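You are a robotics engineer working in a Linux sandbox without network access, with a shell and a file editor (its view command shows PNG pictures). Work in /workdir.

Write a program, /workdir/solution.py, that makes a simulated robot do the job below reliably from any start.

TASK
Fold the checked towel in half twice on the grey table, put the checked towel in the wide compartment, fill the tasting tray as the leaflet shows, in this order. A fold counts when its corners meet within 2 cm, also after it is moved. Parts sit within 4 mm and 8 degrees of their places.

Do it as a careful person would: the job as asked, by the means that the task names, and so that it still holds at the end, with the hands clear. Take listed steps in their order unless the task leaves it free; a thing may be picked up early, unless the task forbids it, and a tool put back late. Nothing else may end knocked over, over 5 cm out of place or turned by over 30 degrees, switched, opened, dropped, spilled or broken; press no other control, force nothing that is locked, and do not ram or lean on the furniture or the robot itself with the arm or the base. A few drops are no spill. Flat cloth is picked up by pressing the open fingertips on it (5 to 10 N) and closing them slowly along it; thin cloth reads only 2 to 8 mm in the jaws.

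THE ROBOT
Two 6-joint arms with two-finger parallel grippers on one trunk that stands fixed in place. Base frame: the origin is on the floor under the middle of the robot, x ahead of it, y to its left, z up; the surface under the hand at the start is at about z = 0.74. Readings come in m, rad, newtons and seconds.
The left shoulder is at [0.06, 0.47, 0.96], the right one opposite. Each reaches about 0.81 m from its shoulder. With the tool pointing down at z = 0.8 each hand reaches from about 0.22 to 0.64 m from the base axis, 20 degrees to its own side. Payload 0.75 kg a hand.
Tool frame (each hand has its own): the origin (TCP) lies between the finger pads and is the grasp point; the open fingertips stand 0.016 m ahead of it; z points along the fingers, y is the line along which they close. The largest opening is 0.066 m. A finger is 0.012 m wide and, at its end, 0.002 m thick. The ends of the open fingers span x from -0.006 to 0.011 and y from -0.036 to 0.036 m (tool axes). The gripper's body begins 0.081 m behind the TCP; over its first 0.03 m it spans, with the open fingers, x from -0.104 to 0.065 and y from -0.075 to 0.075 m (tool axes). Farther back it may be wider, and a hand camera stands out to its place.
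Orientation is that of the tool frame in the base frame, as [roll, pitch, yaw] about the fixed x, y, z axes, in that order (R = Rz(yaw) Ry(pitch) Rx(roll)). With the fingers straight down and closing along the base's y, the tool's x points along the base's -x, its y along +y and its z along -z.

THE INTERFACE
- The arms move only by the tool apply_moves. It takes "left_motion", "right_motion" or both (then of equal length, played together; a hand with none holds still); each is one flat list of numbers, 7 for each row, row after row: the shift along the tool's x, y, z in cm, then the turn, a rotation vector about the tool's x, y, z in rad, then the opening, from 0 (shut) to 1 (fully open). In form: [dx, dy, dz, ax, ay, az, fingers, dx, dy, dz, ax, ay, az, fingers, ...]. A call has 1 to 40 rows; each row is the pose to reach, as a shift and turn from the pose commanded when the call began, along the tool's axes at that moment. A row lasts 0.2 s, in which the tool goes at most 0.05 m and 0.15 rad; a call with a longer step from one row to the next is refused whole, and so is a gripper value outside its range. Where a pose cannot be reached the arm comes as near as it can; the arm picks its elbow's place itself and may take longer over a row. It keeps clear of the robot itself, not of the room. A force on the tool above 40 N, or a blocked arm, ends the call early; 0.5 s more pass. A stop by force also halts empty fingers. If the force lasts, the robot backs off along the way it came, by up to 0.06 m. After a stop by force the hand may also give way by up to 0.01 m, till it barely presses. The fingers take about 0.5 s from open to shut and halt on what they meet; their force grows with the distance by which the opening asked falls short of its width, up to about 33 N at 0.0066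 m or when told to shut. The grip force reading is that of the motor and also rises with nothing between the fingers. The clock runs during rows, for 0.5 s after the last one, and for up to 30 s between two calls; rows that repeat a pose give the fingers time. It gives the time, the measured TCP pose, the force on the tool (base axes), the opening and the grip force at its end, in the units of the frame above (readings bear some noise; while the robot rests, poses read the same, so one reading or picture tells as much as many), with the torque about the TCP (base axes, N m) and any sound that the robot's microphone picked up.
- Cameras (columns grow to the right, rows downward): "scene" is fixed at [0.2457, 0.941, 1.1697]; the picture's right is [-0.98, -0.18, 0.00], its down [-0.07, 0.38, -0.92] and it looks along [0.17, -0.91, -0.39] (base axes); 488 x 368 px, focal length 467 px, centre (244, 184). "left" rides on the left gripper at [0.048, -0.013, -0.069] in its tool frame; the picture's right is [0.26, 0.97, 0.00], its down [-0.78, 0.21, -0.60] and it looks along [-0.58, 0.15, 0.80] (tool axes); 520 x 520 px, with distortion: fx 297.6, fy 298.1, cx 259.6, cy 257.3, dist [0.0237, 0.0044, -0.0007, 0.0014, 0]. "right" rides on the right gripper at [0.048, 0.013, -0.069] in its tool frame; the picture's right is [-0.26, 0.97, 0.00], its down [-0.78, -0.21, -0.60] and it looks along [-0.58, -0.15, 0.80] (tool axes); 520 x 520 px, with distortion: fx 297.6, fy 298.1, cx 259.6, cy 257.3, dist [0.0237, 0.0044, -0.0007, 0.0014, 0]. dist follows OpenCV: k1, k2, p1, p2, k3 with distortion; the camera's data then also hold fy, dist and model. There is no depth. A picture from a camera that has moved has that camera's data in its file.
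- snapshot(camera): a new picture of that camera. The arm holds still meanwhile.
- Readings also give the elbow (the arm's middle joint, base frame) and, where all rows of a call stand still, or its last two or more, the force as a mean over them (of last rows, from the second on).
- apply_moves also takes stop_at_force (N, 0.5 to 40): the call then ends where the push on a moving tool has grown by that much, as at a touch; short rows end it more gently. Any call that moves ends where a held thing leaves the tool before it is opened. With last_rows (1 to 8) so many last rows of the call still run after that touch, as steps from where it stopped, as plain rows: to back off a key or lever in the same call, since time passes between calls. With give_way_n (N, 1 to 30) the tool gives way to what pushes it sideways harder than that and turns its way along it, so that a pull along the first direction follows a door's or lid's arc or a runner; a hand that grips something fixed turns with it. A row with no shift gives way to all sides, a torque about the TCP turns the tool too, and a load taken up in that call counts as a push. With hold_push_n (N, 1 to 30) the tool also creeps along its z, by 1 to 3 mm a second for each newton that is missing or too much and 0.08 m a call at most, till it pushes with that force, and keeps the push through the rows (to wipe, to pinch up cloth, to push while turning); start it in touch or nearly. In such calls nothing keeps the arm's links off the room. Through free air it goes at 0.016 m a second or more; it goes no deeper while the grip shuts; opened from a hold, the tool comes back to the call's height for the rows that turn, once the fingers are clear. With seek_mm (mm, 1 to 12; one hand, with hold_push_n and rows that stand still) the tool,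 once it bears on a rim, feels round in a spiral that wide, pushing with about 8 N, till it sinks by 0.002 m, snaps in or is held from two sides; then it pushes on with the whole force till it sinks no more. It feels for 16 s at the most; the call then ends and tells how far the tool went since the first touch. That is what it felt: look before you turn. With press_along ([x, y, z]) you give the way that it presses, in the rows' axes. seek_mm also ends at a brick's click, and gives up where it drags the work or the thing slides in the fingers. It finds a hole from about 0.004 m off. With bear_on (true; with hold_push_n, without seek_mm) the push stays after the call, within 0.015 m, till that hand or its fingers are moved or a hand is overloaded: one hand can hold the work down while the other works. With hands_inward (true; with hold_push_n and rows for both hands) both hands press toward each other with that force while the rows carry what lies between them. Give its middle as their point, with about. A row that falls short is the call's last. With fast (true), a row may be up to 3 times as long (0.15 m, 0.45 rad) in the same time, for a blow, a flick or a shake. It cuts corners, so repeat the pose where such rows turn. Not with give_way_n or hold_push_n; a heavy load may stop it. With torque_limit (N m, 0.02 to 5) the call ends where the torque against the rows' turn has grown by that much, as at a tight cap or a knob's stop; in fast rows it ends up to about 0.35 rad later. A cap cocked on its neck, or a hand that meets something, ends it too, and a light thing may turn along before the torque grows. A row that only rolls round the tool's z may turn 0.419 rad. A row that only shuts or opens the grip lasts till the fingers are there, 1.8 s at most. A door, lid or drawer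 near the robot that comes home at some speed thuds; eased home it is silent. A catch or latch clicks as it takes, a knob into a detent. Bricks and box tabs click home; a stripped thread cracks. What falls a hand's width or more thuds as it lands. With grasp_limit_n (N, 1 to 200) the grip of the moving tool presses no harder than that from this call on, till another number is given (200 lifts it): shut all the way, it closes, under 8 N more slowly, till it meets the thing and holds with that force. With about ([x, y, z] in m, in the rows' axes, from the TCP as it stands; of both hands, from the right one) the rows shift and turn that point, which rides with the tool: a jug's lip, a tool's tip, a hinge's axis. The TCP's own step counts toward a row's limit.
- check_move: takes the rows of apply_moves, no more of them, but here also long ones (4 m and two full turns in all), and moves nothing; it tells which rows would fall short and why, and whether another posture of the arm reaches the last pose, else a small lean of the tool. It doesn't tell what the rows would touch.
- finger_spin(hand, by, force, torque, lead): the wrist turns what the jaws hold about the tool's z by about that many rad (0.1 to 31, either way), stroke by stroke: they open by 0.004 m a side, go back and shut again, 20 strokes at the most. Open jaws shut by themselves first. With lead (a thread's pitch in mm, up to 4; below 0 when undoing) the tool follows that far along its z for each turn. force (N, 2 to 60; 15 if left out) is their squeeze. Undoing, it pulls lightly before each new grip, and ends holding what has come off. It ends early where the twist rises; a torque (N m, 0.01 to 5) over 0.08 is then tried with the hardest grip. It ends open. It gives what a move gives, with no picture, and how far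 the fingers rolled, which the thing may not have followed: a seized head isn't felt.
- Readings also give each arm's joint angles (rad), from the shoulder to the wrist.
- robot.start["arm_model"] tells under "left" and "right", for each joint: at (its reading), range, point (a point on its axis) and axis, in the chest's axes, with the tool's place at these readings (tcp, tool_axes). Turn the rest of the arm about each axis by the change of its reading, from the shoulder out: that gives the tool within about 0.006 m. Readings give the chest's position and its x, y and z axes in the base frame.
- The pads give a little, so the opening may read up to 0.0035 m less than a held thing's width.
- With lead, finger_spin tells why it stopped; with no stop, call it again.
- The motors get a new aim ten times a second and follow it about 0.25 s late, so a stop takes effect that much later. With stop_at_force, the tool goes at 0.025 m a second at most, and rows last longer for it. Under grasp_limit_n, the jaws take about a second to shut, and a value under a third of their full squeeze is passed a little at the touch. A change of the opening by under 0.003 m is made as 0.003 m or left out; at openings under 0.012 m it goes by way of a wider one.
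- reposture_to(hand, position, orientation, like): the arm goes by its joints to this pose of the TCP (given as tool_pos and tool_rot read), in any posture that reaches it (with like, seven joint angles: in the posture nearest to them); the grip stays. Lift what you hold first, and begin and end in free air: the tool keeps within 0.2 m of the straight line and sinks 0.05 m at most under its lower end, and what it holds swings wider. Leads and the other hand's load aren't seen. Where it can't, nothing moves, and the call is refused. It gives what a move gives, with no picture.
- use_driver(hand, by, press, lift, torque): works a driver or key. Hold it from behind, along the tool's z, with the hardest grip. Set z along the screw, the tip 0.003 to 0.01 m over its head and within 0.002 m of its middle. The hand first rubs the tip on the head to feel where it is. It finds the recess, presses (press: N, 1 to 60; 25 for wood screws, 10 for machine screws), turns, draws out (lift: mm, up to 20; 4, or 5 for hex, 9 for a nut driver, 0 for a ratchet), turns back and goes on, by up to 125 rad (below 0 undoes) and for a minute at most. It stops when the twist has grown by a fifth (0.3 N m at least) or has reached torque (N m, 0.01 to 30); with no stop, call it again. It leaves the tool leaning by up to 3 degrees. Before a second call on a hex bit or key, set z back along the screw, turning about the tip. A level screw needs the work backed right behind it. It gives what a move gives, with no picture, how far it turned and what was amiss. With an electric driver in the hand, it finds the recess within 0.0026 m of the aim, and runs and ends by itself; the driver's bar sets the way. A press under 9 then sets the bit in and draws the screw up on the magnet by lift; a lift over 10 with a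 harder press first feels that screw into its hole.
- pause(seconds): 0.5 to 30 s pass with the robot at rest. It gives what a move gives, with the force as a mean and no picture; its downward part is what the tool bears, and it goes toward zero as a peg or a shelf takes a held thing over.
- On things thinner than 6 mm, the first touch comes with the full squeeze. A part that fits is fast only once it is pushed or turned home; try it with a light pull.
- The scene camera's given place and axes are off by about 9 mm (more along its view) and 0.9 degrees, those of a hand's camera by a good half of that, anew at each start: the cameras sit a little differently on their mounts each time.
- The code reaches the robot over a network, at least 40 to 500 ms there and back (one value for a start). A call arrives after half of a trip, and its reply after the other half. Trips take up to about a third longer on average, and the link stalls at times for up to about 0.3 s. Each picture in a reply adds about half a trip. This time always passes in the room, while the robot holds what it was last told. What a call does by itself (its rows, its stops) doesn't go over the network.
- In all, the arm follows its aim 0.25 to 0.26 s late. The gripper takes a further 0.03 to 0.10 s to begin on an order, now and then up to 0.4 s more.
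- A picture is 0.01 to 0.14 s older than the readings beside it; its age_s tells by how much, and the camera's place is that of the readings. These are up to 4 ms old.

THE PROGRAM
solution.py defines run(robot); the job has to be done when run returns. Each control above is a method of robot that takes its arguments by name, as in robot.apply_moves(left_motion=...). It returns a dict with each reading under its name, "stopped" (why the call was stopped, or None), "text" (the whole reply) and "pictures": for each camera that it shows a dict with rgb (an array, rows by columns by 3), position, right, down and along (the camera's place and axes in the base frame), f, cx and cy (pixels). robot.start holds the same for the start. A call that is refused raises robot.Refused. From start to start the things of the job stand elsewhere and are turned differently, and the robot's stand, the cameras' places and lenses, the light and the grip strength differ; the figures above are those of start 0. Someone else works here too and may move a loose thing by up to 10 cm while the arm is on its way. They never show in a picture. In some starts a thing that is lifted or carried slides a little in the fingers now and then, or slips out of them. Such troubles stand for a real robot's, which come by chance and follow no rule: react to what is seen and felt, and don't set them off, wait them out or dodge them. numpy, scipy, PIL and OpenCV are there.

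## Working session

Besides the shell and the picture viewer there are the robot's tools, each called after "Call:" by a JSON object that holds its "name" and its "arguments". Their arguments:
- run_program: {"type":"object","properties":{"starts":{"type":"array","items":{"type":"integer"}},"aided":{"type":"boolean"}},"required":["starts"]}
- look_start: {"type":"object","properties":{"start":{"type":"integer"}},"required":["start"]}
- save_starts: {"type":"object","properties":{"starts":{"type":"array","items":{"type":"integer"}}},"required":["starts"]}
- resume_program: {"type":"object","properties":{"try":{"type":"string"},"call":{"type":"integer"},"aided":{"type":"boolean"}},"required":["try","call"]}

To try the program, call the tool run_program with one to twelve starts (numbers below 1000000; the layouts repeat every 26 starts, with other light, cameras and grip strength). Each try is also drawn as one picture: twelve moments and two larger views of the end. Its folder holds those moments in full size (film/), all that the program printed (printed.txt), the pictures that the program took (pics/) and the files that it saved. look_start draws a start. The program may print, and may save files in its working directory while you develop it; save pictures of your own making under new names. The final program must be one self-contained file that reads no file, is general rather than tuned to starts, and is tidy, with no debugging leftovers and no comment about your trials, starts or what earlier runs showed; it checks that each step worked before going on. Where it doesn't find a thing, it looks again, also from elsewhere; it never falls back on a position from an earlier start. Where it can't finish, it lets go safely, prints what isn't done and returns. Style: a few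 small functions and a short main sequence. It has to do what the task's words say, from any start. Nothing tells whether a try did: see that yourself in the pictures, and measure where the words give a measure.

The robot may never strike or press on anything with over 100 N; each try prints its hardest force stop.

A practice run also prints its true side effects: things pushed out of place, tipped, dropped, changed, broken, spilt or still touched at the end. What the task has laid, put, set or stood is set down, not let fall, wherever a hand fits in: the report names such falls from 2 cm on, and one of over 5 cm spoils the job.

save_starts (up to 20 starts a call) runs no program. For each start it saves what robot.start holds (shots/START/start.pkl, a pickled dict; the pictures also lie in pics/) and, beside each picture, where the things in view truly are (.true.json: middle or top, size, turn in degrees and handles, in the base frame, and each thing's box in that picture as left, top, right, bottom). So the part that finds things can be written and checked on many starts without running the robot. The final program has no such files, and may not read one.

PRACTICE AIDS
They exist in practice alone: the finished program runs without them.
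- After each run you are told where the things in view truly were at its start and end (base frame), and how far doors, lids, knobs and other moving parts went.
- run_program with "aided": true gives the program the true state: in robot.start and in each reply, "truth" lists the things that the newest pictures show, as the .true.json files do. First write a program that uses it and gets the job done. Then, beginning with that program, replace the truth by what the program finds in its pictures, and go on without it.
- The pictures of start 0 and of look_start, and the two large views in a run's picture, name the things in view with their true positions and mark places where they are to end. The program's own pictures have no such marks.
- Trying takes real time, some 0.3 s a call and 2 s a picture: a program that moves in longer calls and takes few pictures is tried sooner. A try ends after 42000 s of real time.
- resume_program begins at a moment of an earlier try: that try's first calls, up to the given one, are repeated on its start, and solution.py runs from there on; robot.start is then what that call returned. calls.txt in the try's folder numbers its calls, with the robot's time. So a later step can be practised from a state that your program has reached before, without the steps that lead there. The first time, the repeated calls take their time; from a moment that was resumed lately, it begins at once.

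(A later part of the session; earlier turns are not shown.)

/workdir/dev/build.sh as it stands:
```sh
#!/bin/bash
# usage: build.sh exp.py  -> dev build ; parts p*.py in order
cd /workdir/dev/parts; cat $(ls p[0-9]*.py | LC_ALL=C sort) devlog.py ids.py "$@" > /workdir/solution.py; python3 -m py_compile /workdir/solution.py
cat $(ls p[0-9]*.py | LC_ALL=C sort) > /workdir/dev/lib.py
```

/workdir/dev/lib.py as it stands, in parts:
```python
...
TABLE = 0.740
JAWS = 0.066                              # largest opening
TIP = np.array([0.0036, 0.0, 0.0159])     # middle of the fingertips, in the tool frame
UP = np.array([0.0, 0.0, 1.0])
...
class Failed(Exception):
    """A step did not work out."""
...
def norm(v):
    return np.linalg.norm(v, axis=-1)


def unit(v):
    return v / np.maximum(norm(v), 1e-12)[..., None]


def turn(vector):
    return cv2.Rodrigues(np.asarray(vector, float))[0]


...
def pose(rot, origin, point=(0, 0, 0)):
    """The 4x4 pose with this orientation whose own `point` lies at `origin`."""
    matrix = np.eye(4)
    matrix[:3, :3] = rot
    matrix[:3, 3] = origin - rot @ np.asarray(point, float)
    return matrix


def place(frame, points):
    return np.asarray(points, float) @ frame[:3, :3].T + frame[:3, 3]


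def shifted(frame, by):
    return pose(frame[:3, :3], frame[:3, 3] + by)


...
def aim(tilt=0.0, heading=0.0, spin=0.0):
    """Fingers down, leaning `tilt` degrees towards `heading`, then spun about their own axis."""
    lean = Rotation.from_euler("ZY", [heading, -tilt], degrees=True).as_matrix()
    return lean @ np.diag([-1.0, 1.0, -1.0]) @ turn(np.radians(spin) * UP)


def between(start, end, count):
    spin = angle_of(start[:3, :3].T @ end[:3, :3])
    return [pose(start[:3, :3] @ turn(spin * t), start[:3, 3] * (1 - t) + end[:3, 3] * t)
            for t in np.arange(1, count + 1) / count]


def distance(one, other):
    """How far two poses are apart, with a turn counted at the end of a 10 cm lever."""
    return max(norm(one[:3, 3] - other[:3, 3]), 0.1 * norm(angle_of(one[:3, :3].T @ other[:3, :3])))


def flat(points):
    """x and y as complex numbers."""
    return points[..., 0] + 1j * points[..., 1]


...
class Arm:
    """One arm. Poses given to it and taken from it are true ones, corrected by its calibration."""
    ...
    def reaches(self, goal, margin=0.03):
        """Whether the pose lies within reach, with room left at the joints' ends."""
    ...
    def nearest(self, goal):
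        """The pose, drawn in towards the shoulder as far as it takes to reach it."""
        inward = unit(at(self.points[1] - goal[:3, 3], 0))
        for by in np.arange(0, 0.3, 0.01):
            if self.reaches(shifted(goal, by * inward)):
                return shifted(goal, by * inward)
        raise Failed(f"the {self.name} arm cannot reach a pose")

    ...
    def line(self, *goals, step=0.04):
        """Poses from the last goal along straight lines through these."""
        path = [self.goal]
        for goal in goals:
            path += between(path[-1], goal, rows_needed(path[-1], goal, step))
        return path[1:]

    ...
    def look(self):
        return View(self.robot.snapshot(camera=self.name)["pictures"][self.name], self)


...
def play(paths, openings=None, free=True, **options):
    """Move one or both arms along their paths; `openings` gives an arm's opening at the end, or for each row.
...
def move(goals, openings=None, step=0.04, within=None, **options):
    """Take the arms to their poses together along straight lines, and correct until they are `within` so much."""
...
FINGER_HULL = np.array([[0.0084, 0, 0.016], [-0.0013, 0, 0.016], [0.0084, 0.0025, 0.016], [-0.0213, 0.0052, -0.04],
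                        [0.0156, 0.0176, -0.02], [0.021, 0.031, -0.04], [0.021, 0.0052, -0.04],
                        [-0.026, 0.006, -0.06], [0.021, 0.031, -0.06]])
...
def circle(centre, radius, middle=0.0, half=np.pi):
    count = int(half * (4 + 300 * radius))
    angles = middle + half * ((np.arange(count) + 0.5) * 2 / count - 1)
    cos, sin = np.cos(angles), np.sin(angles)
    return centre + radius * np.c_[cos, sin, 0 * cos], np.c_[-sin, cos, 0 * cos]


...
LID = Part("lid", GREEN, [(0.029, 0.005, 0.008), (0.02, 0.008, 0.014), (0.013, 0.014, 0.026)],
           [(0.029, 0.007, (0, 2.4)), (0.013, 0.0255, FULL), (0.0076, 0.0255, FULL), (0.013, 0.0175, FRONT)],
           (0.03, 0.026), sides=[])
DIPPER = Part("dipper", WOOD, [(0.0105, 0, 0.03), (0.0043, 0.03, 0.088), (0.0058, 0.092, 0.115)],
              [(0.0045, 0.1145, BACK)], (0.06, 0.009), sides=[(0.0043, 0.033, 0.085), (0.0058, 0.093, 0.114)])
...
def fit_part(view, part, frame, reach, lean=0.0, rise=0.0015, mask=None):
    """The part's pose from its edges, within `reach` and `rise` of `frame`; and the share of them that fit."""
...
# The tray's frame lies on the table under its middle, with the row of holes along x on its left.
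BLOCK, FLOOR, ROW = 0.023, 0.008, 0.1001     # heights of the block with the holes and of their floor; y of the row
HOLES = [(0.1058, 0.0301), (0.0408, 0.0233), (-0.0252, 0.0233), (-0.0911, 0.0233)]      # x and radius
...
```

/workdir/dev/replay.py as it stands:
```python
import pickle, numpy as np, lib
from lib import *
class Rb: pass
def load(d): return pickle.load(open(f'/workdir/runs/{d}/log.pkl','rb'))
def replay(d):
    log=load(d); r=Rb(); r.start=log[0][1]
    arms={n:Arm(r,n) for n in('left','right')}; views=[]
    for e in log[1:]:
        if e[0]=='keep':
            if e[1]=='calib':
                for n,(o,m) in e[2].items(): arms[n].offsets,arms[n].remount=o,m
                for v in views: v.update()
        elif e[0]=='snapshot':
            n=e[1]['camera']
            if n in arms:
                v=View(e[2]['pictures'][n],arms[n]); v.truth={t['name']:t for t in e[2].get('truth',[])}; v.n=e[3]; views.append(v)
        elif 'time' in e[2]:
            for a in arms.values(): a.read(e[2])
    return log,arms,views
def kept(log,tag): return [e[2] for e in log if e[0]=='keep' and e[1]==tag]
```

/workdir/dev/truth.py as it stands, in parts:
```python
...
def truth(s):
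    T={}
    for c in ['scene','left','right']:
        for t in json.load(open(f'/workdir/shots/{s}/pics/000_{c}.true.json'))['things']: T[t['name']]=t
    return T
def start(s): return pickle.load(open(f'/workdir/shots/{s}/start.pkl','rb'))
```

```bash
cd /workdir/dev; sed -i 's/BLOCK, FLOOR, ROW = 0.023,/BLOCK, FLOOR, ROW = 0.022,/' parts/p7_tray.py
cat > parts/p8_hands.py <<'E'


# ---------------------------------------------------------------- handling the parts

HAND = [((-0.025, -0.075, -0.111), (0.025, 0.075, -0.081)), ((-0.104, -0.025, -0.14), (-0.025, 0.025, -0.085)),
        ((0.025, -0.03, -0.1), (0.065, 0.03, -0.063)), ((-0.035, -0.035, -0.25), (0.035, 0.035, -0.111))]
TOES = np.array([[0.0084, 0, 0.0159], [-0.0013, 0, 0.0159]])


def hand_points(width):
    """Points that fill the hand, in the tool frame: those of its body and those of its fingers."""
    boxes = [np.stack(np.meshgrid(*(np.linspace(a, b, int((b - a) / 0.02) + 2) for a, b in zip(low, high))), -1)
             for low, high in HAND]
    finger = (FINGER_HULL[:, None] + (FINGER_HULL - FINGER_HULL[:, None]) / 2).reshape(-1, 3) + [0, width / 2, 0]
    return np.vstack([box.reshape(-1, 3) for box in boxes]), np.vstack([finger, finger * [1, -1, 1]])


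def room(points, things):
    """How near these points come to any of the standing things."""
    least = 1.0
    for part, frame in things.items():
        own = points.reshape(-1, 3) - frame[:3, 3]
        for radius, _, top in part.cylinders:
            least = min(least, np.maximum(norm(own[:, :2]) - radius, own[:, 2] - top).min())
    return least


def bearing(arm, point):
    """The direction in degrees from the arm's shoulder to a point."""
    return np.angle(flat(point - arm.points[1]), deg=True)


def upright(foot, heading=0.0):
    return pose(turn(np.radians(heading) * UP), foot)


def hold(part, tilt, height=None):
    """The part's pose in the frame of a tool that holds it, leaning so much, with its fingertips at this height."""
    rot, depth = aim(tilt), 0.005 if part is LID else 0.011
    tool = pose(rot, np.zeros(3), TIP - depth * UP)
    return np.linalg.inv(shifted(tool, ((height or part.grip[0]) - place(tool, TOES)[:, 2].min()) * UP))


def opening_for(part):
    return min(1.0, (part.grip[1] + 0.02) / JAWS)


def backed(tool, by):
    """The pose from which the fingers come in."""
    return shifted(tool, by * unit(UP - 2 * tool[:3, 2]))


def plan_grasp(arm, part, foot, things, tilt):
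    """Tilt and heading, near to the usual ones, with which the hand can take the part and touch nothing else."""
    body, fingers = hand_points(opening_for(part) * JAWS)
    options = []
    for lean in range(max(0, tilt - 20), 66, 5):
        for swing in range(-75, 76, 15):
            heading = bearing(arm, foot) + swing
            tool = upright(foot, heading) @ np.linalg.inv(hold(part, lean))
            gap = min(room(place(backed(tool, by), np.vstack([body, fingers])), things) for by in (0, 0.025, 0.05))
            gap = min(gap, place(tool, body)[:, 2].min() - TABLE)
            options.append((abs(lean - tilt) + abs(swing) / 4 + 6000 * max(0.018 - gap, 0), lean, heading, tool))
    for _, lean, heading, tool in sorted(options, key=lambda option: option[0]):
        if all(arm.reaches(goal) for goal in (tool, backed(tool, 0.06), shifted(tool, 0.04 * UP))):
            return lean, heading
    raise Failed(f"the {part.name} is out of the {arm.name} hand's reach")


def travel(arm, goal, things, load=None, opening=None, within=None):
    """Take the hand, with the part and its pose in the hand that `load` gives, over the things to a pose."""
    points = np.vstack(hand_points(JAWS))
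    if load:
        points = np.vstack([points] + [place(load[1], circle([0, 0, low], radius)[0]) for radius, low, _ in load[0].cylinders])
    best = (-np.inf,)
    for level in max(arm.goal[2, 3], goal[2, 3]) + np.arange(0, 0.17, 0.02):
        raised = [shifted(end, (level - end[2, 3]) * UP) for end in (arm.goal, goal)]
        stops = [arm.nearest(stop) for stop in raised[:1] + between(*raised, 4)]
        gap = room(np.array([place(stop, points) for one, other in zip(stops, stops[1:])
                             for stop in between(one, other, 5)]), things)
        best = max(best, (gap, stops), key=lambda pair: pair[0])
        if gap > 0.015:
            break
    path = arm.line(*best[1], goal, step=0.03)
    checked(play({arm: path + [goal]}, {arm: [arm.opening if opening is None else opening] * (len(path) + 1)}))
    if within and distance(arm.tool, goal) > within:
        checked(move({arm: goal}, within=within))


def checked(reply):
    if reply["stopped"]:
        raise Failed(reply["stopped"])


def close_on(arm, part, frame, grip, lean=0.0):
    """From where the part is in view, go in on it and shut the fingers; `grip` is its pose in the hand to be."""
    for by in (0.022, 0):
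        frame, share = fit_part(arm.look(), part.seen_as, frame, 0.01 if by else 0.003, lean, 0.004 if lean else 0.0015)
        if share < FITS:
            raise Failed(f"the {part.name} is not where it was seen")
        checked(move({arm: backed(frame @ np.linalg.inv(grip), by)}, step=0.012, within=0.0015))
    shut(arm, part)
E
cat > meet0.py <<'E'
from lib import *
from truth import *
from replay import Rb
from scipy.spatial import cKDTree
r=Rb(); r.start=start(0); L,R=Arm(r,'left'),Arm(r,'right')
foot=np.array([.38,0,.765])
for tl,hl_ in ((40,.047),(50,.047),(50,.04),(55,.047)):
  for tr in (15,25):
    o=[]
    for hl,hr in((-60,50),(-75,50),(-90,50),(-75,70),(-90,90),(-90,20),(-75,0)):
        A=upright(foot,hl)@np.linalg.inv(hold(DIPPER,tl,hl_)); B=upright(foot,hr)@np.linalg.inv(hold(DIPPER,tr,.092))
        a=place(A,np.vstack(hand_points(.009))); b=place(B,np.vstack(hand_points(.035)))
        o.append('%d/%d:%d%s'%(hl,hr,1000*cKDTree(a).query(b)[0].min(),'' if L.reaches(A) and R.reaches(B) and R.reaches(backed(B,.06)) else 'X'))
    print(tl,hl_,tr,*o)
# leaflet vs parts
for s in range(26):
    T=truth(s)
    if 'tray leaflet' not in T: continue
    l=T['tray leaflet']; c=flat(np.array(l['centre'])); w=np.exp(1j*np.radians(l['yaw'])); o=[]
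    for n,t in T.items():
        if 'honey' in n or 'lid' in n:
            q=(flat(np.array(t['centre']))-c)/w; o.append((round(float(np.hypot(max(abs(q.real)-l['size'][0]/2,0),max(abs(q.imag)-l['size'][1]/2,0))),3),n))
    print(s,min(o),end='; ')
E
./build.sh cloth5.py exp16.py; python3 meet0.py
```

```text
40 0.047 15 -60/50:1 -75/50:2 -90/50:3 -75/70:0 -90/90:2 -90/20:1 -75/0:1
40 0.047 25 -60/50:2 -75/50:3 -90/50:2 -75/70:2 -90/90:2 -90/20:2 -75/0:1
50 0.047 15 -60/50:2 -75/50:2 -90/50:1 -75/70:1 -90/90:2 -90/20:2 -75/0:3
50 0.047 25 -60/50:3 -75/50:5 -90/50:5 -75/70:5 -90/90:8 -90/20:3 -75/0:1
50 0.04 15 -60/50:3 -75/50:3 -90/50:3 -75/70:4 -90/90:2 -90/20:3 -75/0:3
50 0.04 25 -60/50:4 -75/50:5 -90/50:3 -75/70:2 -90/90:3 -90/20:4 -75/0:2
55 0.047 15 -60/50:3 -75/50:6 -90/50:3 -75/70:5 -90/90:2 -90/20:3 -75/0:1
55 0.047 25 -60/50:4 -75/50:1 -90/50:5 -75/70:4 -90/90:3 -90/20:4 -75/0:1
7 (0.14, 'honey pot'); 11 (0.215, 'honey pot'); 14 (0.236, 'honey dipper'); 18 (0.219, 'honey dipper'); 22 (0.176, 'honey dipper'); 
```

```bash
cd /workdir; ls; ls dev dev/parts; wc -l dev/parts/*.py
```

```text
__pycache__
dev
pics
runs
shots
solution.py
start0
dev:
ba_finger.pkl
ba_finger.py
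ba_tray.pkl
ba_tray.py
build.sh
cal1.py
cal2.py
cal3.py
cal4.py
cal5.py
calall.py
col0.py
col1.py
col2.py
dbg20.py
dry10.py
dry11.py
dry12.py
dry14.py
dry7.py
dry9.py
edge0.py
fake.py
fr.py
fr2.py
g1.py
geo.py
handshape.py
kin0.py
lat0.py
lat1.py
lat2.py
lib.py
loc0.py
m.png
meet0.py
mkid.py
mkstate.py
mkviews.py
mont.py
parts
prof0.py
reach7.py
rep.sh
rep2.py
replay.py
roll.py
show.py
sim
tagpics.py
tray0.py
truth.py
views.pkl
vis0.py
vw.py
zoomparts.py

dev/parts:
base0.py
cloth0.py
cloth1.py
cloth2.py
cloth3.py
cloth4.py
cloth5.py
devlog.py
exp1.py
exp10.py
exp11.py
exp12.py
exp13.py
exp14.py
exp15.py
exp16.py
exp2.py
exp3.py
exp4.py
exp5.py
exp6.py
exp7.py
exp8.py
exp9.py
ids.py
p1_arm.py
p1b_play.py
p2_view.py
p3_towel.py
p4_survey.py
p5_checks.py
p6_parts.py
p7_tray.py
p8_hands.py
state.py
    57 dev/parts/base0.py
    38 dev/parts/cloth0.py
    62 dev/parts/cloth1.py
    84 dev/parts/cloth2.py
    77 dev/parts/cloth3.py
    79 dev/parts/cloth4.py
    81 dev/parts/cloth5.py
    26 dev/parts/devlog.py
    23 dev/parts/exp1.py
    74 dev/parts/exp10.py
    58 dev/parts/exp11.py
    97 dev/parts/exp12.py
    68 dev/parts/exp13.py
    87 dev/parts/exp14.py
    85 dev/parts/exp15.py
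    83 dev/parts/exp16.py
    37 dev/parts/exp2.py
    25 dev/parts/exp3.py
    40 dev/parts/exp4.py
    77 dev/parts/exp5.py
    34 dev/parts/exp6.py
    48 dev/parts/exp7.py
    27 dev/parts/exp8.py
    46 dev/parts/exp9.py
     4 dev/parts/ids.py
   215 dev/parts/p1_arm.py
    71 dev/parts/p1b_play.py
   291 dev/parts/p2_view.py
    50 dev/parts/p3_towel.py
    25 dev/parts/p4_survey.py
    48 dev/parts/p5_checks.py
   132 dev/parts/p6_parts.py
    60 dev/parts/p7_tray.py
   102 dev/parts/p8_hands.py
    10 dev/parts/state.py
  2421 total
```

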